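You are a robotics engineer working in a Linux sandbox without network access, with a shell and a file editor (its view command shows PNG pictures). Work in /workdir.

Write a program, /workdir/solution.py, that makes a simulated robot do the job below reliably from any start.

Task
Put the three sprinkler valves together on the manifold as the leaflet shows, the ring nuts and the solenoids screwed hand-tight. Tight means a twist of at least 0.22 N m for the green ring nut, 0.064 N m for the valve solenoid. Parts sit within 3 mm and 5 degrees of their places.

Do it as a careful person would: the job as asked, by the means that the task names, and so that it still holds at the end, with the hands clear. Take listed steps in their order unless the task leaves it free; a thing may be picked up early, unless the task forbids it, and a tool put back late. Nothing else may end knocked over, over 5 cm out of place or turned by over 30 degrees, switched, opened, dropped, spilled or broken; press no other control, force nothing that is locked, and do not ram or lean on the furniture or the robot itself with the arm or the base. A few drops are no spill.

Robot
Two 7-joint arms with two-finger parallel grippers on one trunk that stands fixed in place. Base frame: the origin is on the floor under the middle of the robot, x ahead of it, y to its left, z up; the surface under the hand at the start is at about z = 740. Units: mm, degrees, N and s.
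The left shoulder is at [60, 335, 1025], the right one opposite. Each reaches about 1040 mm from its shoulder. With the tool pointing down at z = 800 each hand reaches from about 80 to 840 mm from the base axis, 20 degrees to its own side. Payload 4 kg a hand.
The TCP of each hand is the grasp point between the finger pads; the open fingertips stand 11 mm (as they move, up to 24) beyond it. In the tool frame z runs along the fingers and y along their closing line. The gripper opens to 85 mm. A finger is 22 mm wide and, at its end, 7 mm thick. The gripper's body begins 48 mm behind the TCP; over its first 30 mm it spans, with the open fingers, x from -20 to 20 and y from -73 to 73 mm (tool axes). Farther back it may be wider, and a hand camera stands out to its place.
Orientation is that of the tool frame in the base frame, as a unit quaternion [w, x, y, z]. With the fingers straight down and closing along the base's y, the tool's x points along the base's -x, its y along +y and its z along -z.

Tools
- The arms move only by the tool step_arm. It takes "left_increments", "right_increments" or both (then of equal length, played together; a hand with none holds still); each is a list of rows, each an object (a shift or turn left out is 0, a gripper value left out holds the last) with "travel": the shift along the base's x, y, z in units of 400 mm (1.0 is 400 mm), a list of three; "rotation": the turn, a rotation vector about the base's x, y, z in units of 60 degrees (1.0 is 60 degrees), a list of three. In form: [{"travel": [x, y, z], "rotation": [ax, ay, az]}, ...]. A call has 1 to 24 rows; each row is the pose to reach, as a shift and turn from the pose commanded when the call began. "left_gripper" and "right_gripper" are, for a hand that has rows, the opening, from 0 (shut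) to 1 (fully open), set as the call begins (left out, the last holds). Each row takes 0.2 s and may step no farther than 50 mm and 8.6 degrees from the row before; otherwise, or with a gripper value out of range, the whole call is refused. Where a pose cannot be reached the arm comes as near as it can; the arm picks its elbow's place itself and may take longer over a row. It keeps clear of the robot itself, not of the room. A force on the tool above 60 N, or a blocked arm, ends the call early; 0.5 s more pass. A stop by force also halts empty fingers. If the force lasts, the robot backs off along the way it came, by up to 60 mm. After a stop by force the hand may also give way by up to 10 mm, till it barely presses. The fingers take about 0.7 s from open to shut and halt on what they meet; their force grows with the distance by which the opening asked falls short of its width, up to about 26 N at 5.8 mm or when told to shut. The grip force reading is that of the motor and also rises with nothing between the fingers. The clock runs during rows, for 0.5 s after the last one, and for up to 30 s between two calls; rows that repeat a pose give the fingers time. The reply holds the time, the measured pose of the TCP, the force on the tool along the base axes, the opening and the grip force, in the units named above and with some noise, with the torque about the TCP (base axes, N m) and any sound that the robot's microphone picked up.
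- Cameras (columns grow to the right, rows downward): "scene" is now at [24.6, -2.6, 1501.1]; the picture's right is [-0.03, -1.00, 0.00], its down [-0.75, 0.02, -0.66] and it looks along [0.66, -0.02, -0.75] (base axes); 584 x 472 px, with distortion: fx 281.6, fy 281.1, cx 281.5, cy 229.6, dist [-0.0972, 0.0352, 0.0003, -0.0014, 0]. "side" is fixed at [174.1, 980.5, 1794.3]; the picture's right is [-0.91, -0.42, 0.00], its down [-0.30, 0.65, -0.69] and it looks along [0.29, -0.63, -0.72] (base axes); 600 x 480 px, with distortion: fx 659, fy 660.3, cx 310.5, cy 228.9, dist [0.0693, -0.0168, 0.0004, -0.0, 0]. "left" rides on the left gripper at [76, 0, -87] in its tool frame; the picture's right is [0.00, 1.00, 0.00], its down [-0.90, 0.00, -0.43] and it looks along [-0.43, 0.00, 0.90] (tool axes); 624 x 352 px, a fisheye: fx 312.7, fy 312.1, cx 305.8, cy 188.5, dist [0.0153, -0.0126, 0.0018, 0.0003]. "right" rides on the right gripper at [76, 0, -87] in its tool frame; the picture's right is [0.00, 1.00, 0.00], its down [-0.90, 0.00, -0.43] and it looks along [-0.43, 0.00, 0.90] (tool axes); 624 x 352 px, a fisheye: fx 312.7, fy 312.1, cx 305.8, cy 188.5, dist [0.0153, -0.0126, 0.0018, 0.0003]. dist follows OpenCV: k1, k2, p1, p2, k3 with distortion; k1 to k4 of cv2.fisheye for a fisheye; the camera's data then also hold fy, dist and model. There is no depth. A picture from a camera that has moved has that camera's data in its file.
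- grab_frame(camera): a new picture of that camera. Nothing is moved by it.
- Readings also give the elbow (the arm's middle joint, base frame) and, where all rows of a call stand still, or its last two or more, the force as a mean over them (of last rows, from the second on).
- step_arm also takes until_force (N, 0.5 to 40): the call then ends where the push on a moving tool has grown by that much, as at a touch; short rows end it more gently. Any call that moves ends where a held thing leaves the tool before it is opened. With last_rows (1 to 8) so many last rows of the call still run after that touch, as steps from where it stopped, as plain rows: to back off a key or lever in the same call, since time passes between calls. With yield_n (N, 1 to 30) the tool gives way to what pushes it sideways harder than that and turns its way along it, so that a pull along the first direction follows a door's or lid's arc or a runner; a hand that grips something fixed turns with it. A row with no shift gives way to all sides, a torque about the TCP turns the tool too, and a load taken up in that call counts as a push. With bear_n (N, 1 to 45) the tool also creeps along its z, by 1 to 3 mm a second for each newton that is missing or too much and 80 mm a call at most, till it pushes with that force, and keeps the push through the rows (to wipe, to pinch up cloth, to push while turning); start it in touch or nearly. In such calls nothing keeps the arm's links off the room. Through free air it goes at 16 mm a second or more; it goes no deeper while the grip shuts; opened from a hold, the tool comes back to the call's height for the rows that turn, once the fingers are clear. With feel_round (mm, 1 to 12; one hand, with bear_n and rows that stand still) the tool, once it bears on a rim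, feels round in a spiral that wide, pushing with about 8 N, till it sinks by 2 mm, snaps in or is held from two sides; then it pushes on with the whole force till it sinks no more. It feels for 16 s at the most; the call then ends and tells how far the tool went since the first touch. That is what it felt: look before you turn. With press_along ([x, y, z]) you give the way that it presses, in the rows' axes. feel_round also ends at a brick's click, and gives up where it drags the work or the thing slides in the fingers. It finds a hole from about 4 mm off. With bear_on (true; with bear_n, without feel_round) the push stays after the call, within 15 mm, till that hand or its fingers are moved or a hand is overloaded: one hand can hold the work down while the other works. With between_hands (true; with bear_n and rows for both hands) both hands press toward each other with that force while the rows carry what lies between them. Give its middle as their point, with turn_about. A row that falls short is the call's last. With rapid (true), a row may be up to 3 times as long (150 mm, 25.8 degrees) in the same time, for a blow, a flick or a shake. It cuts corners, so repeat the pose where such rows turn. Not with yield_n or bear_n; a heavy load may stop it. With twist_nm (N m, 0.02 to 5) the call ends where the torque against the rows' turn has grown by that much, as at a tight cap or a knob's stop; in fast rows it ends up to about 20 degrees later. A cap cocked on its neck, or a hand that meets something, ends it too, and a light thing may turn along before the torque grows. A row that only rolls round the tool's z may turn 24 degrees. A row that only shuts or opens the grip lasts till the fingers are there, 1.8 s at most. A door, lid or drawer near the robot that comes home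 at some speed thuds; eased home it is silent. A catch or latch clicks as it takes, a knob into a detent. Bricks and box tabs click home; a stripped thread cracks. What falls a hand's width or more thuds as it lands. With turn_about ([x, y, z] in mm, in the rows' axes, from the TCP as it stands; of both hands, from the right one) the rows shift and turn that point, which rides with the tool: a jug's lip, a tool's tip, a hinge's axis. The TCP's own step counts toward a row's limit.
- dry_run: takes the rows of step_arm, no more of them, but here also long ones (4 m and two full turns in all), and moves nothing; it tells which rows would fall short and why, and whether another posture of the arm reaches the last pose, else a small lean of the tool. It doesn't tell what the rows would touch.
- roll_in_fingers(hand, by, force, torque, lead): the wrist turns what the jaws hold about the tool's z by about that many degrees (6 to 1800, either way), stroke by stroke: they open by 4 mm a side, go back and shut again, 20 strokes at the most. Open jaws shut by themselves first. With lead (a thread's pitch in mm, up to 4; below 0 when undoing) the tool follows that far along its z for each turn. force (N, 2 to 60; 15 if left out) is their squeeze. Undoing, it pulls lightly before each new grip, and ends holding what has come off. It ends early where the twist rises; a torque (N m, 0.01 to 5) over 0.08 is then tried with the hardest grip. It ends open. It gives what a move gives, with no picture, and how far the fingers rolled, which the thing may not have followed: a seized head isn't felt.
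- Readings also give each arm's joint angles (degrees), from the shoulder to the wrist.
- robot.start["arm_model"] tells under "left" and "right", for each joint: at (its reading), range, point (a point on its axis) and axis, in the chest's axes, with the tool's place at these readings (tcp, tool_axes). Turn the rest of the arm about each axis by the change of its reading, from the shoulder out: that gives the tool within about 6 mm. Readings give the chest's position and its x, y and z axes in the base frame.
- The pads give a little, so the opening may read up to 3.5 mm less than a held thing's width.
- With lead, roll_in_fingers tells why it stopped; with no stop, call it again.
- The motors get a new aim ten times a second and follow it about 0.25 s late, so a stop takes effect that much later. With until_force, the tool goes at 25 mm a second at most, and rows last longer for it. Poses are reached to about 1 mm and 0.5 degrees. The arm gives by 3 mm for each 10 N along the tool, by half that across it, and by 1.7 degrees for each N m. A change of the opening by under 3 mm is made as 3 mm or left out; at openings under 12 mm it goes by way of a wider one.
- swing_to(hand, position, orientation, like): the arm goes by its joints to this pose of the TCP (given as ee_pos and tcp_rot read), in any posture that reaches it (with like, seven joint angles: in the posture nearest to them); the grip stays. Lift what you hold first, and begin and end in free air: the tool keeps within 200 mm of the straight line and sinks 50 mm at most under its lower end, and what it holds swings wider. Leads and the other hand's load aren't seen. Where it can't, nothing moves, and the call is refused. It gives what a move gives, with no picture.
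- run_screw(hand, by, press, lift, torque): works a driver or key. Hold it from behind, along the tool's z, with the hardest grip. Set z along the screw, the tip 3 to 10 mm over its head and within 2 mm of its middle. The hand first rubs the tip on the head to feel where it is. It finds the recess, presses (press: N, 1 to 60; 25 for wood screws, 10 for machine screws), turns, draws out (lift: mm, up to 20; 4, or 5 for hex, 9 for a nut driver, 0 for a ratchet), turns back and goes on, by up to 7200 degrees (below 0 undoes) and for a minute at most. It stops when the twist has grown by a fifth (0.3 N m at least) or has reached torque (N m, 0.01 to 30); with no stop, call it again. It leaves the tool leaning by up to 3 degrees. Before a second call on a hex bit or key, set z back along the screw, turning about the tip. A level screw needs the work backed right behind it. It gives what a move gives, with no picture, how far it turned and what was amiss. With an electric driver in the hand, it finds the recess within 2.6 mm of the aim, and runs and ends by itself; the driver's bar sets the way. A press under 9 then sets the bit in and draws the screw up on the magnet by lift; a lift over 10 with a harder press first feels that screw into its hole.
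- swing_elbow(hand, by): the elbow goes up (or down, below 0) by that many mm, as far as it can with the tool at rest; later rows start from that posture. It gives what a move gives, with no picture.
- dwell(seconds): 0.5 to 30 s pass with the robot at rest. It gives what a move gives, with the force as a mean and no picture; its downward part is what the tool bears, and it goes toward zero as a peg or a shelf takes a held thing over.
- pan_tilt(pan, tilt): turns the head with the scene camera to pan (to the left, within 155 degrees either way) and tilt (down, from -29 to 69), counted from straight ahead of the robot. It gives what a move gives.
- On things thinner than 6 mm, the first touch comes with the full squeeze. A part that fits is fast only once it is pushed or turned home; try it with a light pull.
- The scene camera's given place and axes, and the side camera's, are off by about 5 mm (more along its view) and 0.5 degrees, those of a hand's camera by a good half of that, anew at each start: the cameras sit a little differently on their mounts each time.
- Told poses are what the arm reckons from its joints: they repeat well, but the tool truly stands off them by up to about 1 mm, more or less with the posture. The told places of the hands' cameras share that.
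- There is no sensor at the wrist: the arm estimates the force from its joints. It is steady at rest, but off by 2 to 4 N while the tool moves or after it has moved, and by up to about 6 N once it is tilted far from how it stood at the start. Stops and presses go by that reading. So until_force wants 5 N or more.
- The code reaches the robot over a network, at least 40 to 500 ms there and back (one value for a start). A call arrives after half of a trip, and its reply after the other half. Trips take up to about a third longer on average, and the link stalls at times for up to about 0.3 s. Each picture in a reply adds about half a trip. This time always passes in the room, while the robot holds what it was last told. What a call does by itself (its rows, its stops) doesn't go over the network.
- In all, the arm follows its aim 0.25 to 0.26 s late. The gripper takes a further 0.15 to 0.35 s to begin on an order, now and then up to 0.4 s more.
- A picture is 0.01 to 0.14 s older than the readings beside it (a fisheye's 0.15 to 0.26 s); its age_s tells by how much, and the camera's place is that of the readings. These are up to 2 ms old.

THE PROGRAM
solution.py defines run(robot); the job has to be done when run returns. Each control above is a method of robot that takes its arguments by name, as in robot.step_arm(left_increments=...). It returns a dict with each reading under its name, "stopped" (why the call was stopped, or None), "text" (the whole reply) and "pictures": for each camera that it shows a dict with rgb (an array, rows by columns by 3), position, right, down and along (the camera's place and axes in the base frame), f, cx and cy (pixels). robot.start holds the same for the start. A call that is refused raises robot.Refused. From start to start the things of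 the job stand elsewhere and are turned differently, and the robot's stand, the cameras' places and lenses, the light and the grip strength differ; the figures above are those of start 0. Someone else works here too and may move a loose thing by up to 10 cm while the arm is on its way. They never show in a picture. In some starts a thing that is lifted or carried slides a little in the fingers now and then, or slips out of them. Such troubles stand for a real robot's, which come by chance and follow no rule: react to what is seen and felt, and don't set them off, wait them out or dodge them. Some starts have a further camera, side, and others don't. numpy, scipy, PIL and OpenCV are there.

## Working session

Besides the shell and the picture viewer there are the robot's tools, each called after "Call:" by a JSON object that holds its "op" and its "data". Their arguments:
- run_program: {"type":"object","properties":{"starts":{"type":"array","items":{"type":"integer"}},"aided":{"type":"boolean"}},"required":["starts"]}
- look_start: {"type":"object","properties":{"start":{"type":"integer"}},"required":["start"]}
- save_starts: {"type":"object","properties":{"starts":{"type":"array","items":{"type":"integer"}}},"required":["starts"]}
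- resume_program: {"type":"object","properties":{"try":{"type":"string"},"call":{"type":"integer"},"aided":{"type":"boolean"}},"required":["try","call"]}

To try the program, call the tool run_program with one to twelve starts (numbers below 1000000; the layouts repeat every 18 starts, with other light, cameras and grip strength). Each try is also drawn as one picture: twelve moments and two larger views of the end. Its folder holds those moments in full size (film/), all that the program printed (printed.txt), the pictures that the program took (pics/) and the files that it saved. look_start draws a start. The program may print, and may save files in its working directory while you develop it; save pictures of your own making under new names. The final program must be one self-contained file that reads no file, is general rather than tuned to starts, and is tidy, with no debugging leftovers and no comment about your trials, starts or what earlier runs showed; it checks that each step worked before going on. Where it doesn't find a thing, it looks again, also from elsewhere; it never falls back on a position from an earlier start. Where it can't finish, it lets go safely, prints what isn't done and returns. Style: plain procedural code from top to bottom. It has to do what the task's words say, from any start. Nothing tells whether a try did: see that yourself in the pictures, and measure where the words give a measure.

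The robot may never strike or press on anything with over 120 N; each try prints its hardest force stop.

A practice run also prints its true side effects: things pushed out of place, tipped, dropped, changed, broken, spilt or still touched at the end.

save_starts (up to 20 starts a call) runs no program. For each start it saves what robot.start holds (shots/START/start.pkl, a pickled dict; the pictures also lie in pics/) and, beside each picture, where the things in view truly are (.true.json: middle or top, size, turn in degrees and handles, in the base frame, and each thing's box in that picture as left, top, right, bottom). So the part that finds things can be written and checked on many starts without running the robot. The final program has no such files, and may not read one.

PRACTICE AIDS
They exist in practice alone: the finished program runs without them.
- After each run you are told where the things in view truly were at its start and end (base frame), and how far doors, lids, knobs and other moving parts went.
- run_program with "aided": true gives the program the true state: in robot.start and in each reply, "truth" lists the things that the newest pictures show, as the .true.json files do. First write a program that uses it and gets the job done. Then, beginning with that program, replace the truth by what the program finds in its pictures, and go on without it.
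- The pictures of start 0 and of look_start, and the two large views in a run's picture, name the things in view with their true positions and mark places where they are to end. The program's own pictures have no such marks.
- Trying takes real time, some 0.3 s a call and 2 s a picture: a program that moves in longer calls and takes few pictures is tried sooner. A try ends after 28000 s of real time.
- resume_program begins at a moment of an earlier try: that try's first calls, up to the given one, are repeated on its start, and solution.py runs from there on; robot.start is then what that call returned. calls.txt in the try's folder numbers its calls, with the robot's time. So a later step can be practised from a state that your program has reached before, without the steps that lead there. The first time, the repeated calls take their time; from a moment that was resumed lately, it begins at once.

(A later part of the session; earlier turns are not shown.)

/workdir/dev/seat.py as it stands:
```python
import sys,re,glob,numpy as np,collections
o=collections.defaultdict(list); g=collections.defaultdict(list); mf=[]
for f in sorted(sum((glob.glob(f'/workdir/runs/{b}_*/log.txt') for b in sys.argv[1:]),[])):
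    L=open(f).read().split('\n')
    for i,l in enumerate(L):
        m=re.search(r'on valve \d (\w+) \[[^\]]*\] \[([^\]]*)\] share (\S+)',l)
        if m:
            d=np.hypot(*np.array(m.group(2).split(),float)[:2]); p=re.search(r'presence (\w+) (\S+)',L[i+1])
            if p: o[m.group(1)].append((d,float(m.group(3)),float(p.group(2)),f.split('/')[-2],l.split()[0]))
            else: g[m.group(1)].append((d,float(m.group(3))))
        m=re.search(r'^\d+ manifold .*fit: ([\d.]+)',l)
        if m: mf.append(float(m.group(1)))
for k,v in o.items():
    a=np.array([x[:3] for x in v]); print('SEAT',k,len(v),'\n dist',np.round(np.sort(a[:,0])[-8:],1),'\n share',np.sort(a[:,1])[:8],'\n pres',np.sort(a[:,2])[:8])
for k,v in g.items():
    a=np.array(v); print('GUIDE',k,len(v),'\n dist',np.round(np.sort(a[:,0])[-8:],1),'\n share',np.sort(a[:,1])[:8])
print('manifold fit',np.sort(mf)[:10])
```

Call:
{"op": "run_program", "data": {"starts": [223,224,225,226,227,228,229,230,231,232,233,234], "aided": true}}

```text
start 223: the program ran to its end; ended at 2019 s after 806 calls; force stops 0; side effects: none; picture: runs/038_start223/film.png
truly, at the start (base frame, mm): sprinkler manifold middle [414.0, 148.0, 773.0], turned -93.0 degrees; valve diaphragm middle [446.0, 471.0, 753.0], turned 151.0 degrees; valve spring middle [589.0, 363.0, 749.0], turned 105.0 degrees; valve bonnet middle [501.0, -60.0, 756.0], turned 30.0 degrees; valve diaphragm middle [300.0, 369.0, 753.0], turned 107.0 degrees; valve spring middle [366.0, 451.0, 749.0], turned 50.0 degrees; valve bonnet middle [443.0, -262.0, 756.0], turned 164.0 degrees; valve diaphragm middle [231.0, 309.0, 753.0], turned 143.0 degrees; valve spring middle [726.0, 436.0, 749.0], turned 40.0 degrees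; valve bonnet middle [475.0, 345.0, 756.0], turned -2.0 degrees; green ring nut middle [273.0, -228.0, 749.0], turned 82.0 degrees; valve solenoid middle [551.0, 150.0, 754.0], turned 93.0 degrees; green ring nut middle [439.0, -162.0, 749.0], turned 11.0 degrees; valve solenoid middle [207.0, -153.0, 754.0], turned 133.0 degrees; green ring nut middle [607.0, -104.0, 749.0], turned 66.0 degrees; valve solenoid middle [268.0, 29.0, 754.0], turned 22.0 degrees
truly, at the end (base frame, mm): sprinkler manifold middle [420.0, 147.0, 773.0], turned -93.0 degrees; valve diaphragm middle [411.0, 243.0, 800.0], turned 109.0 degrees; valve spring middle [411.0, 243.0, 808.0], turned 91.0 degrees; valve bonnet middle [411.0, 243.0, 816.0], turned 61.0 degrees; valve diaphragm middle [405.0, 148.0, 800.0], turned 63.0 degrees; valve spring middle [405.0, 148.0, 808.0], turned -22.0 degrees; valve bonnet middle [400.0, 54.0, 816.0], turned -150.0 degrees; valve diaphragm middle [399.0, 54.0, 800.0], turned 113.0 degrees; valve spring middle [399.0, 54.0, 808.0], turned -35.0 degrees; valve bonnet middle [405.0, 148.0, 816.0], turned -47.0 degrees; green ring nut middle [400.0, 53.0, 805.0], turned -74.0 degrees; valve solenoid middle [400.0, 54.0, 849.0], turned -48.0 degrees; green ring nut middle [411.0, 243.0, 805.0], turned -141.0 degrees; valve solenoid middle [411.0, 243.0, 849.0], turned 56.0 degrees; green ring nut middle [405.0, 148.0, 805.0], turned -106.0 degrees; valve solenoid middle [405.0, 148.0, 849.0], turned 45.0 degrees
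All three valves are built, and their ring nuts and solenoids are tight.

start 224: the program ran to its end; ended at 1674 s after 827 calls; force stops 0; side effects: none; picture: runs/038_start224/film.png
truly, at the start (base frame, mm): sprinkler manifold middle [613.0, 102.0, 773.0], turned -84.0 degrees; valve diaphragm middle [685.0, 337.0, 753.0], turned 19.0 degrees; valve spring middle [474.0, 245.0, 749.0], turned 157.0 degrees; valve bonnet middle [498.0, -135.0, 756.0], turned -45.0 degrees; valve diaphragm middle [584.0, 351.0, 753.0], turned 136.0 degrees; valve spring middle [575.0, 428.0, 749.0], turned 90.0 degrees; valve bonnet middle [426.0, -232.0, 756.0], turned -121.0 degrees; valve diaphragm middle [816.0, 169.0, 753.0], turned -169.0 degrees; valve spring middle [738.0, 385.0, 749.0], turned 57.0 degrees; valve bonnet middle [660.0, -263.0, 756.0], turned 96.0 degrees; green ring nut middle [805.0, -112.0, 749.0], turned -2.0 degrees; valve solenoid middle [761.0, 168.0, 754.0], turned 6.0 degrees; green ring nut middle [775.0, 68.0, 749.0], turned 40.0 degrees; valve solenoid middle [453.0, 301.0, 754.0], turned -138.0 degrees; green ring nut middle [510.0, -315.0, 749.0], turned 179.0 degrees; valve solenoid middle [600.0, -162.0, 754.0], turned 56.0 degrees
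truly, at the end (base frame, mm): sprinkler manifold middle [616.0, 101.0, 773.0], turned -85.0 degrees; valve diaphragm middle [593.0, 194.0, 800.0], turned 1.0 degrees; valve spring middle [610.0, 4.0, 808.0], turned 141.0 degrees; valve bonnet middle [593.0, 194.0, 816.0], turned -15.0 degrees; valve diaphragm middle [601.0, 99.0, 800.0], turned 104.0 degrees; valve spring middle [601.0, 98.0, 808.0], turned 57.0 degrees; valve bonnet middle [601.0, 99.0, 816.0], turned -77.0 degrees; valve diaphragm middle [609.0, 4.0, 800.0], turned -172.0 degrees; valve spring middle [592.0, 194.0, 808.0], turned 42.0 degrees; valve bonnet middle [609.0, 5.0, 816.0], turned 102.0 degrees; green ring nut middle [609.0, 5.0, 805.0], turned 147.0 degrees; valve solenoid middle [601.0, 99.0, 849.0], turned 152.0 degrees; green ring nut middle [601.0, 99.0, 805.0], turned -145.0 degrees; valve solenoid middle [609.0, 5.0, 849.0], turned -175.0 degrees; green ring nut middle [592.0, 194.0, 805.0], turned 126.0 degrees; valve solenoid middle [593.0, 194.0, 849.0], turned -26.0 degrees
All three valves are built, and their ring nuts and solenoids are tight.

start 225: the program ran to its end; ended at 1933 s after 844 calls; force stops 0; side effects: none; picture: runs/038_start225/film.png
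truly, at the start (base frame, mm): sprinkler manifold middle [571.0, 20.0, 773.0], turned -89.0 degrees; valve diaphragm middle [509.0, 362.0, 753.0], turned 31.0 degrees; valve spring middle [643.0, 294.0, 749.0], turned -17.0 degrees; valve bonnet middle [314.0, -101.0, 756.0], turned -112.0 degrees; valve diaphragm middle [438.0, -10.0, 753.0], turned 32.0 degrees; valve spring middle [429.0, 111.0, 749.0], turned 172.0 degrees; valve bonnet middle [295.0, -384.0, 756.0], turned -122.0 degrees; valve diaphragm middle [608.0, 368.0, 753.0], turned 56.0 degrees; valve spring middle [532.0, 225.0, 749.0], turned -32.0 degrees; valve bonnet middle [633.0, -191.0, 756.0], turned 110.0 degrees; green ring nut middle [390.0, -311.0, 749.0], turned -159.0 degrees; valve solenoid middle [280.0, 265.0, 754.0], turned 45.0 degrees; green ring nut middle [477.0, -326.0, 749.0], turned 172.0 degrees; valve solenoid middle [266.0, 167.0, 754.0], turned 16.0 degrees; green ring nut middle [415.0, -121.0, 749.0], turned -54.0 degrees; valve solenoid middle [354.0, -236.0, 754.0], turned -159.0 degrees
truly, at the end (base frame, mm): sprinkler manifold middle [570.0, 20.0, 773.0], turned -89.0 degrees; valve diaphragm middle [555.0, 20.0, 800.0], turned -13.0 degrees; valve spring middle [555.0, 20.0, 808.0], turned -46.0 degrees; valve bonnet middle [554.0, 115.0, 816.0], turned -82.0 degrees; valve diaphragm middle [554.0, 115.0, 800.0], turned 50.0 degrees; valve spring middle [558.0, -75.0, 808.0], turned 157.0 degrees; valve bonnet middle [557.0, -75.0, 816.0], turned -62.0 degrees; valve diaphragm middle [557.0, -75.0, 800.0], turned 10.0 degrees; valve spring middle [554.0, 114.0, 808.0], turned -47.0 degrees; valve bonnet middle [556.0, 20.0, 816.0], turned 140.0 degrees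; green ring nut middle [557.0, -75.0, 805.0], turned 59.0 degrees; valve solenoid middle [557.0, -75.0, 849.0], turned 23.0 degrees; green ring nut middle [555.0, 20.0, 805.0], turned 44.0 degrees; valve solenoid middle [556.0, 20.0, 849.0], turned -101.0 degrees; green ring nut middle [554.0, 115.0, 805.0], turned 149.0 degrees; valve solenoid middle [554.0, 115.0, 849.0], turned -57.0 degrees
All three valves are built, and their ring nuts and solenoids are tight.

start 226: the program ran to its end; ended at 1726 s after 740 calls; force stops 0; side effects: none; picture: runs/038_start226/film.png
truly, at the start (base frame, mm): sprinkler manifold middle [499.0, 109.0, 773.0], turned -92.0 degrees; valve diaphragm middle [300.0, 178.0, 753.0], turned 156.0 degrees; valve spring middle [502.0, 479.0, 749.0], turned 47.0 degrees; valve bonnet middle [370.0, -81.0, 756.0], turned 92.0 degrees; valve diaphragm middle [346.0, 366.0, 753.0], turned 79.0 degrees; valve spring middle [552.0, 363.0, 749.0], turned 133.0 degrees; valve bonnet middle [581.0, -270.0, 756.0], turned 39.0 degrees; valve diaphragm middle [581.0, 459.0, 753.0], turned 120.0 degrees; valve spring middle [628.0, 215.0, 749.0], turned -112.0 degrees; valve bonnet middle [576.0, -130.0, 756.0], turned 33.0 degrees; green ring nut middle [366.0, -299.0, 749.0], turned 36.0 degrees; valve solenoid middle [315.0, 295.0, 754.0], turned -102.0 degrees; green ring nut middle [443.0, -165.0, 749.0], turned -116.0 degrees; valve solenoid middle [607.0, 318.0, 754.0], turned 109.0 degrees; green ring nut middle [763.0, -144.0, 749.0], turned -158.0 degrees; valve solenoid middle [300.0, 11.0, 754.0], turned 122.0 degrees
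truly, at the end (base frame, mm): sprinkler manifold middle [499.0, 109.0, 773.0], turned -92.0 degrees; valve diaphragm middle [481.0, 15.0, 800.0], turned 140.0 degrees; valve spring middle [487.0, 205.0, 808.0], turned 17.0 degrees; valve bonnet middle [488.0, 204.0, 816.0], turned 121.0 degrees; valve diaphragm middle [487.0, 205.0, 800.0], turned 49.0 degrees; valve spring middle [485.0, 110.0, 808.0], turned 104.0 degrees; valve bonnet middle [481.0, 14.0, 816.0], turned 39.0 degrees; valve diaphragm middle [484.0, 110.0, 800.0], turned 74.0 degrees; valve spring middle [482.0, 15.0, 808.0], turned -142.0 degrees; valve bonnet middle [484.0, 109.0, 816.0], turned 32.0 degrees; green ring nut middle [484.0, 110.0, 805.0], turned -120.0 degrees; valve solenoid middle [484.0, 109.0, 849.0], turned -159.0 degrees; green ring nut middle [487.0, 205.0, 805.0], turned 87.0 degrees; valve solenoid middle [481.0, 14.0, 849.0], turned -131.0 degrees; green ring nut middle [481.0, 15.0, 805.0], turned 47.0 degrees; valve solenoid middle [488.0, 204.0, 849.0], turned -178.0 degrees
All three valves are built, and their ring nuts and solenoids are tight.

start 227: the program ran to its end; ended at 1730 s after 831 calls; force stops 0; side effects: none; picture: runs/038_start227/film.png
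truly, at the start (base frame, mm): sprinkler manifold middle [635.0, 76.0, 773.0], turned -90.0 degrees; valve diaphragm middle [516.0, 374.0, 753.0], turned -128.0 degrees; valve spring middle [522.0, 145.0, 749.0], turned 71.0 degrees; valve bonnet middle [497.0, -120.0, 756.0], turned 64.0 degrees; valve diaphragm middle [871.0, 364.0, 753.0], turned -5.0 degrees; valve spring middle [641.0, 284.0, 749.0], turned -156.0 degrees; valve bonnet middle [579.0, -161.0, 756.0], turned -50.0 degrees; valve diaphragm middle [595.0, 487.0, 753.0], turned 79.0 degrees; valve spring middle [763.0, 174.0, 749.0], turned 82.0 degrees; valve bonnet middle [760.0, -152.0, 756.0], turned 158.0 degrees; green ring nut middle [454.0, -210.0, 749.0], turned 19.0 degrees; valve solenoid middle [455.0, 368.0, 754.0], turned 12.0 degrees; green ring nut middle [495.0, -346.0, 749.0], turned 15.0 degrees; valve solenoid middle [550.0, 292.0, 754.0], turned 180.0 degrees; green ring nut middle [593.0, -269.0, 749.0], turned 72.0 degrees; valve solenoid middle [762.0, -43.0, 754.0], turned -92.0 degrees
truly, at the end (base frame, mm): sprinkler manifold middle [633.0, 82.0, 773.0], turned -91.0 degrees; valve diaphragm middle [619.0, 177.0, 800.0], turned -157.0 degrees; valve spring middle [617.0, 82.0, 808.0], turned 69.0 degrees; valve bonnet middle [620.0, 177.0, 816.0], turned 94.0 degrees; valve diaphragm middle [617.0, -13.0, 800.0], turned -51.0 degrees; valve spring middle [618.0, 176.0, 808.0], turned -173.0 degrees; valve bonnet middle [618.0, 82.0, 816.0], turned -21.0 degrees; valve diaphragm middle [618.0, 82.0, 800.0], turned 37.0 degrees; valve spring middle [617.0, -14.0, 808.0], turned 36.0 degrees; valve bonnet middle [616.0, -13.0, 816.0], turned 174.0 degrees; green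 ring nut middle [619.0, 177.0, 805.0], turned -123.0 degrees; valve solenoid middle [620.0, 177.0, 849.0], turned 56.0 degrees; green ring nut middle [618.0, 82.0, 805.0], turned 137.0 degrees; valve solenoid middle [618.0, 82.0, 849.0], turned 118.0 degrees; green ring nut middle [617.0, -13.0, 805.0], turned -145.0 degrees; valve solenoid middle [616.0, -13.0, 849.0], turned 109.0 degrees
All three valves are built, and their ring nuts and solenoids are tight.

start 228: the program ran to its end; ended at 1691 s after 800 calls; force stops 0; side effects: none; picture: runs/038_start228/film.png
truly, at the start (base frame, mm): sprinkler manifold middle [580.0, 200.0, 773.0], turned -90.0 degrees; valve diaphragm middle [859.0, 417.0, 753.0], turned 136.0 degrees; valve spring middle [585.0, 434.0, 749.0], turned -111.0 degrees; valve bonnet middle [672.0, -23.0, 756.0], turned -80.0 degrees; valve diaphragm middle [550.0, 608.0, 753.0], turned 9.0 degrees; valve spring middle [446.0, 487.0, 749.0], turned 178.0 degrees; valve bonnet middle [454.0, -155.0, 756.0], turned 114.0 degrees; valve diaphragm middle [739.0, 82.0, 753.0], turned -8.0 degrees; valve spring middle [687.0, 131.0, 749.0], turned -97.0 degrees; valve bonnet middle [662.0, -150.0, 756.0], turned -108.0 degrees; green ring nut middle [563.0, -151.0, 749.0], turned -86.0 degrees; valve solenoid middle [690.0, 346.0, 754.0], turned -75.0 degrees; green ring nut middle [548.0, -49.0, 749.0], turned -172.0 degrees; valve solenoid middle [453.0, -2.0, 754.0], turned -130.0 degrees; green ring nut middle [348.0, -81.0, 749.0], turned -166.0 degrees; valve solenoid middle [365.0, 20.0, 754.0], turned -60.0 degrees
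truly, at the end (base frame, mm): sprinkler manifold middle [587.0, 202.0, 773.0], turned -90.0 degrees; valve diaphragm middle [572.0, 108.0, 800.0], turned 137.0 degrees; valve spring middle [572.0, 202.0, 808.0], turned -94.0 degrees; valve bonnet middle [572.0, 202.0, 816.0], turned -64.0 degrees; valve diaphragm middle [571.0, 297.0, 800.0], turned -21.0 degrees; valve spring middle [572.0, 297.0, 808.0], turned 148.0 degrees; valve bonnet middle [571.0, 297.0, 816.0], turned 158.0 degrees; valve diaphragm middle [572.0, 202.0, 800.0], turned -7.0 degrees; valve bonnet middle [572.0, 108.0, 816.0], turned -78.0 degrees; green ring nut middle [572.0, 202.0, 805.0], turned 28.0 degrees; valve solenoid middle [572.0, 108.0, 849.0], turned -77.0 degrees; green ring nut middle [571.0, 297.0, 805.0], turned 32.0 degrees; valve solenoid middle [572.0, 202.0, 849.0], turned -72.0 degrees; green ring nut middle [572.0, 107.0, 805.0], turned 39.0 degrees; valve solenoid middle [571.0, 297.0, 849.0], turned -111.0 degrees; hose clip middle [920.0, -410.0, 746.0], turned -20.0 degrees
All three valves are built, and their ring nuts and solenoids are tight.

start 229: the program ran to its end; ended at 1468 s after 702 calls; force stops 0; side effects: none; picture: runs/038_start229/film.png
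truly, at the start (base frame, mm): sprinkler manifold middle [530.0, 200.0, 773.0], turned -90.0 degrees; valve diaphragm middle [557.0, 425.0, 753.0], turned -44.0 degrees; valve spring middle [657.0, 234.0, 749.0], turned -8.0 degrees; valve bonnet middle [339.0, 59.0, 756.0], turned -162.0 degrees; valve diaphragm middle [391.0, 354.0, 753.0], turned 26.0 degrees; valve spring middle [753.0, 406.0, 749.0], turned -128.0 degrees; valve bonnet middle [601.0, -31.0, 756.0], turned -161.0 degrees; valve diaphragm middle [505.0, 584.0, 753.0], turned 91.0 degrees; valve spring middle [432.0, 429.0, 749.0], turned -160.0 degrees; valve bonnet middle [644.0, -168.0, 756.0], turned 26.0 degrees; green ring nut middle [456.0, -6.0, 749.0], turned -118.0 degrees; valve solenoid middle [426.0, 485.0, 754.0], turned -105.0 degrees; green ring nut middle [472.0, -119.0, 749.0], turned 40.0 degrees; valve solenoid middle [420.0, 174.0, 754.0], turned 95.0 degrees; green ring nut middle [358.0, -63.0, 749.0], turned 80.0 degrees; valve solenoid middle [357.0, -144.0, 754.0], turned 122.0 degrees
truly, at the end (base frame, mm): sprinkler manifold middle [539.0, 204.0, 773.0], turned -91.0 degrees; valve diaphragm middle [525.0, 299.0, 800.0], turned -60.0 degrees; valve spring middle [524.0, 205.0, 808.0], turned -8.0 degrees; valve bonnet middle [524.0, 204.0, 816.0], turned -146.0 degrees; valve diaphragm middle [523.0, 109.0, 800.0], turned -2.0 degrees; valve bonnet middle [525.0, 299.0, 816.0], turned -132.0 degrees; valve diaphragm middle [524.0, 204.0, 800.0], turned 48.0 degrees; valve spring middle [525.0, 299.0, 808.0], turned 172.0 degrees; valve bonnet middle [524.0, 109.0, 816.0], turned 62.0 degrees; green ring nut middle [523.0, 109.0, 805.0], turned 71.0 degrees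; valve solenoid middle [525.0, 299.0, 849.0], turned 122.0 degrees; green ring nut middle [525.0, 299.0, 805.0], turned -102.0 degrees; valve solenoid middle [524.0, 109.0, 849.0], turned 63.0 degrees; green ring nut middle [524.0, 204.0, 805.0], turned -86.0 degrees; valve solenoid middle [524.0, 204.0, 849.0], turned 32.0 degrees; hose clip middle [870.0, -410.0, 746.0], turned -20.0 degrees
All three valves are built, and their ring nuts and solenoids are tight.

start 230: the program ran to its end; ended at 1593 s after 754 calls; force stops 0; side effects: none; picture: runs/038_start230/film.png
truly, at the start (base frame, mm): sprinkler manifold middle [651.0, 49.0, 773.0], turned -103.0 degrees; valve diaphragm middle [695.0, 346.0, 753.0], turned -115.0 degrees; valve spring middle [521.0, 283.0, 749.0], turned -173.0 degrees; valve bonnet middle [498.0, -54.0, 756.0], turned 96.0 degrees; valve diaphragm middle [759.0, 260.0, 753.0], turned 65.0 degrees; valve spring middle [603.0, 400.0, 749.0], turned -6.0 degrees; valve bonnet middle [728.0, -199.0, 756.0], turned -149.0 degrees; valve diaphragm middle [576.0, 276.0, 753.0], turned 174.0 degrees; valve spring middle [787.0, 413.0, 749.0], turned 143.0 degrees; valve bonnet middle [650.0, -168.0, 756.0], turned -35.0 degrees; green ring nut middle [541.0, -202.0, 749.0], turned -60.0 degrees; valve solenoid middle [556.0, 484.0, 754.0], turned 167.0 degrees; green ring nut middle [420.0, -47.0, 749.0], turned -96.0 degrees; valve solenoid middle [454.0, 418.0, 754.0], turned 55.0 degrees; green ring nut middle [429.0, -151.0, 749.0], turned 89.0 degrees; valve solenoid middle [401.0, 0.0, 754.0], turned 57.0 degrees
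truly, at the end (base frame, mm): sprinkler manifold middle [654.0, 50.0, 773.0], turned -103.0 degrees; valve diaphragm middle [660.0, 146.0, 800.0], turned -131.0 degrees; valve spring middle [661.0, 146.0, 808.0], turned 172.0 degrees; valve bonnet middle [660.0, 146.0, 816.0], turned 126.0 degrees; valve diaphragm middle [639.0, 53.0, 800.0], turned 51.0 degrees; valve spring middle [640.0, 54.0, 808.0], turned -35.0 degrees; valve bonnet middle [639.0, 53.0, 816.0], turned -119.0 degrees; valve diaphragm middle [618.0, -39.0, 800.0], turned 145.0 degrees; valve spring middle [617.0, -39.0, 808.0], turned 102.0 degrees; valve bonnet middle [618.0, -39.0, 816.0], turned 10.0 degrees; green ring nut middle [618.0, -39.0, 805.0], turned 67.0 degrees; valve solenoid middle [639.0, 53.0, 849.0], turned 155.0 degrees; green ring nut middle [639.0, 53.0, 805.0], turned 107.0 degrees; valve solenoid middle [660.0, 146.0, 849.0], turned 84.0 degrees; green ring nut middle [660.0, 146.0, 805.0], turned -67.0 degrees; valve solenoid middle [618.0, -39.0, 849.0], turned -10.0 degrees
All three valves are built, and their ring nuts and solenoids are tight.

start 231: the program ran to its end; ended at 1712 s after 851 calls; force stops 0; side effects: none; picture: runs/038_start231/film.png
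truly, at the start (base frame, mm): sprinkler manifold middle [439.0, 176.0, 773.0], turned -106.0 degrees; valve diaphragm middle [253.0, 480.0, 753.0], turned -104.0 degrees; valve spring middle [255.0, 384.0, 749.0], turned -20.0 degrees; valve bonnet middle [656.0, -161.0, 756.0], turned -127.0 degrees; valve diaphragm middle [534.0, 401.0, 753.0], turned -100.0 degrees; valve spring middle [269.0, 279.0, 749.0], turned -6.0 degrees; valve bonnet middle [289.0, -79.0, 756.0], turned -166.0 degrees; valve diaphragm middle [426.0, 453.0, 753.0], turned 179.0 degrees; valve spring middle [421.0, 543.0, 749.0], turned 113.0 degrees; valve bonnet middle [480.0, -221.0, 756.0], turned -96.0 degrees; green ring nut middle [265.0, -218.0, 749.0], turned -73.0 degrees; valve solenoid middle [227.0, 228.0, 754.0], turned 1.0 degrees; green ring nut middle [457.0, -96.0, 749.0], turned 15.0 degrees; valve solenoid middle [311.0, 484.0, 754.0], turned 120.0 degrees; green ring nut middle [577.0, -65.0, 749.0], turned -72.0 degrees; valve solenoid middle [233.0, 64.0, 754.0], turned -179.0 degrees
truly, at the end (base frame, mm): sprinkler manifold middle [440.0, 176.0, 773.0], turned -106.0 degrees; valve diaphragm middle [400.0, 88.0, 800.0], turned 179.0 degrees; valve spring middle [400.0, 88.0, 808.0], turned -100.0 degrees; valve bonnet middle [399.0, 88.0, 816.0], turned -112.0 degrees; valve diaphragm middle [452.0, 271.0, 800.0], turned -115.0 degrees; valve spring middle [426.0, 179.0, 808.0], turned -35.0 degrees; valve bonnet middle [452.0, 271.0, 816.0], turned -120.0 degrees; valve diaphragm middle [426.0, 180.0, 800.0], turned 134.0 degrees; valve spring middle [452.0, 271.0, 808.0], turned 72.0 degrees; valve bonnet middle [426.0, 179.0, 816.0], turned -50.0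 degrees; green ring nut middle [399.0, 88.0, 805.0], turned 130.0 degrees; valve solenoid middle [399.0, 88.0, 849.0], turned 46.0 degrees; green ring nut middle [426.0, 180.0, 805.0], turned -156.0 degrees; valve solenoid middle [452.0, 271.0, 849.0], turned -138.0 degrees; green ring nut middle [452.0, 271.0, 805.0], turned 132.0 degrees; valve solenoid middle [426.0, 179.0, 849.0], turned 73.0 degrees
All three valves are built, and their ring nuts and solenoids are tight.

start 232: the program ran to its end; ended at 1713 s after 744 calls; force stops 0; side effects: none; picture: runs/038_start232/film.png
truly, at the start (base frame, mm): sprinkler manifold middle [480.0, 200.0, 773.0], turned -90.0 degrees; valve diaphragm middle [562.0, 472.0, 753.0], turned 108.0 degrees; valve spring middle [555.0, 554.0, 749.0], turned 15.0 degrees; valve bonnet middle [613.0, 87.0, 756.0], turned 179.0 degrees; valve diaphragm middle [408.0, 423.0, 753.0], turned 172.0 degrees; valve spring middle [595.0, 289.0, 749.0], turned 178.0 degrees; valve bonnet middle [318.0, -26.0, 756.0], turned -40.0 degrees; valve diaphragm middle [328.0, 426.0, 753.0], turned 91.0 degrees; valve spring middle [265.0, 321.0, 749.0], turned -28.0 degrees; valve bonnet middle [589.0, -129.0, 756.0], turned -142.0 degrees; green ring nut middle [359.0, -218.0, 749.0], turned -23.0 degrees; valve solenoid middle [371.0, 525.0, 754.0], turned -122.0 degrees; green ring nut middle [403.0, -38.0, 749.0], turned -69.0 degrees; valve solenoid middle [255.0, -33.0, 754.0], turned 71.0 degrees; green ring nut middle [544.0, -26.0, 749.0], turned 165.0 degrees; valve solenoid middle [356.0, 64.0, 754.0], turned 23.0 degrees
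truly, at the end (base frame, mm): sprinkler manifold middle [488.0, 201.0, 773.0], turned -90.0 degrees; valve diaphragm middle [473.0, 201.0, 800.0], turned 79.0 degrees; valve spring middle [473.0, 296.0, 808.0], turned -14.0 degrees; valve bonnet middle [472.0, 295.0, 816.0], turned -166.0 degrees; valve diaphragm middle [472.0, 296.0, 800.0], turned 158.0 degrees; valve spring middle [473.0, 201.0, 808.0], turned 153.0 degrees; valve bonnet middle [473.0, 106.0, 816.0], turned -25.0 degrees; valve diaphragm middle [473.0, 106.0, 800.0], turned 62.0 degrees; valve spring middle [472.0, 106.0, 808.0], turned -30.0 degrees; valve bonnet middle [473.0, 201.0, 816.0], turned -127.0 degrees; green ring nut middle [473.0, 106.0, 805.0], turned -179.0 degrees; valve solenoid middle [472.0, 295.0, 849.0], turned -132.0 degrees; green ring nut middle [473.0, 201.0, 805.0], turned 133.0 degrees; valve solenoid middle [473.0, 201.0, 849.0], turned 87.0 degrees; green ring nut middle [472.0, 296.0, 805.0], turned -7.0 degrees; valve solenoid middle [473.0, 106.0, 849.0], turned 115.0 degrees
All three valves are built, and their ring nuts and solenoids are tight.

start 233: the program ran to its end; ended at 1832 s after 790 calls; force stops 0; side effects: none; picture: runs/038_start233/film.png
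truly, at the start (base frame, mm): sprinkler manifold middle [520.0, 265.0, 773.0], turned 110.0 degrees; valve diaphragm middle [400.0, 572.0, 753.0], turned 78.0 degrees; valve spring middle [288.0, 458.0, 749.0], turned -167.0 degrees; valve bonnet middle [418.0, -262.0, 756.0], turned -163.0 degrees; valve diaphragm middle [510.0, 479.0, 753.0], turned 29.0 degrees; valve spring middle [292.0, 371.0, 749.0], turned 158.0 degrees; valve bonnet middle [340.0, 48.0, 756.0], turned 67.0 degrees; valve diaphragm middle [655.0, 484.0, 753.0], turned -135.0 degrees; valve spring middle [340.0, 456.0, 749.0], turned 0.0 degrees; valve bonnet middle [571.0, 33.0, 756.0], turned -72.0 degrees; green ring nut middle [493.0, -167.0, 749.0], turned 173.0 degrees; valve solenoid middle [273.0, -59.0, 754.0], turned 19.0 degrees; green ring nut middle [461.0, 34.0, 749.0], turned 165.0 degrees; valve solenoid middle [257.0, 58.0, 754.0], turned 161.0 degrees; green ring nut middle [600.0, -79.0, 749.0], turned 4.0 degrees; valve solenoid middle [431.0, -90.0, 754.0], turned -66.0 degrees
truly, at the end (base frame, mm): sprinkler manifold middle [522.0, 279.0, 773.0], turned 111.0 degrees; valve diaphragm middle [502.0, 372.0, 800.0], turned 54.0 degrees; valve spring middle [537.0, 284.0, 808.0], turned 148.0 degrees; valve bonnet middle [502.0, 373.0, 816.0], turned -22.0 degrees; valve diaphragm middle [570.0, 195.0, 800.0], turned 1.0 degrees; valve spring middle [502.0, 373.0, 808.0], turned 117.0 degrees; valve bonnet middle [536.0, 284.0, 816.0], turned 98.0 degrees; valve diaphragm middle [536.0, 284.0, 800.0], turned -162.0 degrees; valve spring middle [571.0, 196.0, 808.0], turned -59.0 degrees; valve bonnet middle [570.0, 196.0, 816.0], turned -67.0 degrees; green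 ring nut middle [502.0, 373.0, 805.0], turned -45.0 degrees; valve solenoid middle [502.0, 373.0, 849.0], turned 67.0 degrees; green ring nut middle [536.0, 284.0, 805.0], turned 11.0 degrees; valve solenoid middle [536.0, 284.0, 849.0], turned -41.0 degrees; green ring nut middle [570.0, 196.0, 805.0], turned 94.0 degrees; valve solenoid middle [570.0, 196.0, 849.0], turned 116.0 degrees
All three valves are built, and their ring nuts and solenoids are tight.

start 234: the program ran to its end; ended at 1810 s after 884 calls; force stops 0; side effects: none; picture: runs/038_start234/film.png
truly, at the start (base frame, mm): sprinkler manifold middle [551.0, 62.0, 773.0], turned 92.0 degrees; valve diaphragm middle [514.0, 290.0, 753.0], turned -30.0 degrees; valve spring middle [590.0, 322.0, 749.0], turned -148.0 degrees; valve bonnet middle [345.0, -60.0, 756.0], turned -176.0 degrees; valve diaphragm middle [781.0, 388.0, 753.0], turned 146.0 degrees; valve spring middle [430.0, 165.0, 749.0], turned 166.0 degrees; valve bonnet middle [403.0, -154.0, 756.0], turned -100.0 degrees; valve diaphragm middle [678.0, 109.0, 753.0], turned -14.0 degrees; valve spring middle [656.0, 330.0, 749.0], turned 119.0 degrees; valve bonnet middle [587.0, -146.0, 756.0], turned 110.0 degrees; green ring nut middle [500.0, -233.0, 749.0], turned 78.0 degrees; valve solenoid middle [461.0, -151.0, 754.0], turned -124.0 degrees; green ring nut middle [413.0, -340.0, 749.0], turned 122.0 degrees; valve solenoid middle [404.0, 223.0, 754.0], turned -44.0 degrees; green ring nut middle [636.0, -281.0, 749.0], turned -90.0 degrees; valve solenoid middle [330.0, 359.0, 754.0], turned -30.0 degrees
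truly, at the end (base frame, mm): sprinkler manifold middle [564.0, 60.0, 773.0], turned 92.0 degrees; valve spring middle [579.0, 60.0, 808.0], turned -180.0 degrees; valve bonnet middle [581.0, -34.0, 816.0], turned -162.0 degrees; valve diaphragm middle [576.0, 155.0, 800.0], turned 114.0 degrees; valve bonnet middle [579.0, 60.0, 816.0], turned -87.0 degrees; valve diaphragm middle [581.0, -34.0, 800.0], turned -30.0 degrees; valve spring middle [576.0, 155.0, 808.0], turned 99.0 degrees; valve bonnet middle [576.0, 155.0, 816.0], turned 93.0 degrees; green ring nut middle [579.0, 60.0, 805.0], turned -171.0 degrees; valve solenoid middle [576.0, 155.0, 849.0], turned -71.0 degrees; green ring nut middle [581.0, -35.0, 805.0], turned -21.0 degrees; valve solenoid middle [581.0, -34.0, 849.0], turned 39.0 degrees; green ring nut middle [576.0, 155.0, 805.0], turned -38.0 degrees; valve solenoid middle [579.0, 60.0, 849.0], turned 103.0 degrees; pipe elbow middle [900.0, -400.0, 764.0], turned -65.0 degrees; hose clip middle [870.0, -510.0, 746.0], turned -20.0 degrees
All three valves are built, and their ring nuts and solenoids are tight.
```

```bash
cd /workdir && ls runs | tail -20 && grep -c TROUBLE runs/038_*/log.txt; python3 dev/seat.py 038 | tail -30; python3 dev/slips.py 038 | tail -30
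```

```text
035_start217
035_start218
035_start219
035_start220
035_start221
035_start222
036_start217
037_start217
038_start223
038_start224
038_start225
038_start226
038_start227
038_start228
038_start229
038_start230
038_start231
038_start232
038_start233
038_start234
runs/038_start223/log.txt:1
runs/038_start224/log.txt:2
runs/038_start225/log.txt:0
runs/038_start226/log.txt:0
runs/038_start227/log.txt:0
runs/038_start228/log.txt:2
runs/038_start229/log.txt:0
runs/038_start230/log.txt:0
runs/038_start231/log.txt:1
runs/038_start232/log.txt:3
runs/038_start233/log.txt:2
runs/038_start234/log.txt:1
SEAT diaphragm 36 
 dist [0.9 1.  1.  1.1 1.1 1.2 1.2 2.6] 
 share [0.57 0.57 0.6  0.6  0.61 0.61 0.61 0.62] 
 pres [0.92 0.92 0.94 0.95 0.96 0.98 0.98 0.98]
SEAT spring 36 
 dist [1.8 1.9 2.1 2.2 2.4 2.6 2.7 2.8] 
 share [0.38 0.39 0.39 0.4  0.4  0.4  0.42 0.43] 
 pres [0.43 0.47 0.53 0.55 0.57 0.58 0.59 0.6 ]
SEAT bonnet 72 
 dist [1.8 2.  2.  2.3 2.3 2.5 2.9 2.9] 
 share [0.54 0.54 0.54 0.55 0.55 0.56 0.56 0.56] 
 pres [0.55 0.57 0.6  0.62 0.63 0.63 0.64 0.66]
SEAT nut 36 
 dist [1.4 1.4 1.5 1.5 1.7 1.7 2.7 2.8] 
 share [0.37 0.4  0.4  0.4  0.4  0.41 0.42 0.42] 
 pres [0.78 0.88 0.88 0.91 0.91 0.95 0.99 0.99]
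GUIDE valve 172 
 dist [5.3 5.4 5.8 5.9 6.2 8.5 8.8 8.9] 
 share [0.4  0.4  0.41 0.41 0.43 0.43 0.43 0.43]
GUIDE diaphragm 41 
 dist [3.4 3.4 3.4 3.8 4.8 5.  5.5 6.4] 
 share [0.57 0.58 0.59 0.6  0.61 0.61 0.61 0.62]
GUIDE bonnet 182 
 dist [4.5 4.7 4.8 5.  5.2 5.6 5.8 6.1] 
 share [0.46 0.47 0.49 0.49 0.49 0.5  0.52 0.52]
GUIDE solenoid 135 
 dist [2.6 2.7 2.7 2.7 2.8 2.8 2.8 3.2] 
 share [0.54 0.56 0.56 0.57 0.57 0.57 0.57 0.58]
manifold fit [0.61 0.62 0.65 0.66 0.66 0.66 0.66 0.67 0.68 0.68]
038_start224 92 diaphragm at table 867 -> ('BOARD(-110,-36)', 841, 'tilt', 0, 'd', 190)
038_start224 1202 nut at table 862 -> ('table', 749, 'tilt', 0, 'd', 6)
038_start231 578 diaphragm at table 810 -> ('BOARD(85,-38)', 841, 'tilt', 0, 'd', 370)
038_start232 568 diaphragm at table 898 -> ('table', 753, 'tilt', 0, 'd', 17)
038_start232 1211 solenoid at table 815 -> ('table', 754, 'tilt', 90, 'd', 48)
038_start232 1284 solenoid at BOARD(147,-15) 911 -> ('table', 754, 'tilt', 90, 'd', 46)
038_start233 1004 nut at table 895 -> ('BOARD(15,37)', 868, 'tilt', 0, 'd', 445)
```

```bash
cd /workdir && cat dev/build.sh && bash dev/build.sh final && wc -l solution.py && grep -n -i -E "dbg|truth|log\(|open\(|start[0-9]|trial|earlier run" solution.py; awk 'length>130' solution.py | wc -l; python3 -m pyflakes solution.py 2>&1 | head
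```

```text
#!/bin/bash
# build.sh [final]: joins src/*.py into solution.py; "final" drops the debugging lines
cd /workdir
if [ "$1" = final ]; then cat $(ls src/*.py | grep -v y_dbg) | grep -v '#dbg$' > solution.py; else cat src/*.py > solution.py; fi
python3 -c "import ast;ast.parse(open('/workdir/solution.py').read())" && wc -l solution.py
1606 solution.py
1606 solution.py
230:    r, g, b = np.moveaxis(np.log(view["smooth"] * np.float32([150, 84, 78] / table) + 5), -1, 0)
235:    lighting = (cv2.blur(g * bare, (41, 41)) + 0.02 * np.log(89)) / (cv2.blur(bare, (41, 41)) + 0.02)
480:    ahead, behind = (np.log(sample(view["smooth"], moved + side * normals) + 20) for side in (1, -1))
503:        def misses(trial):
504:            out = [0.03 * (trial - start)]
506:                seen, middle, frame = place(trial, view)
0
python3.13: No module named pyflakes
```

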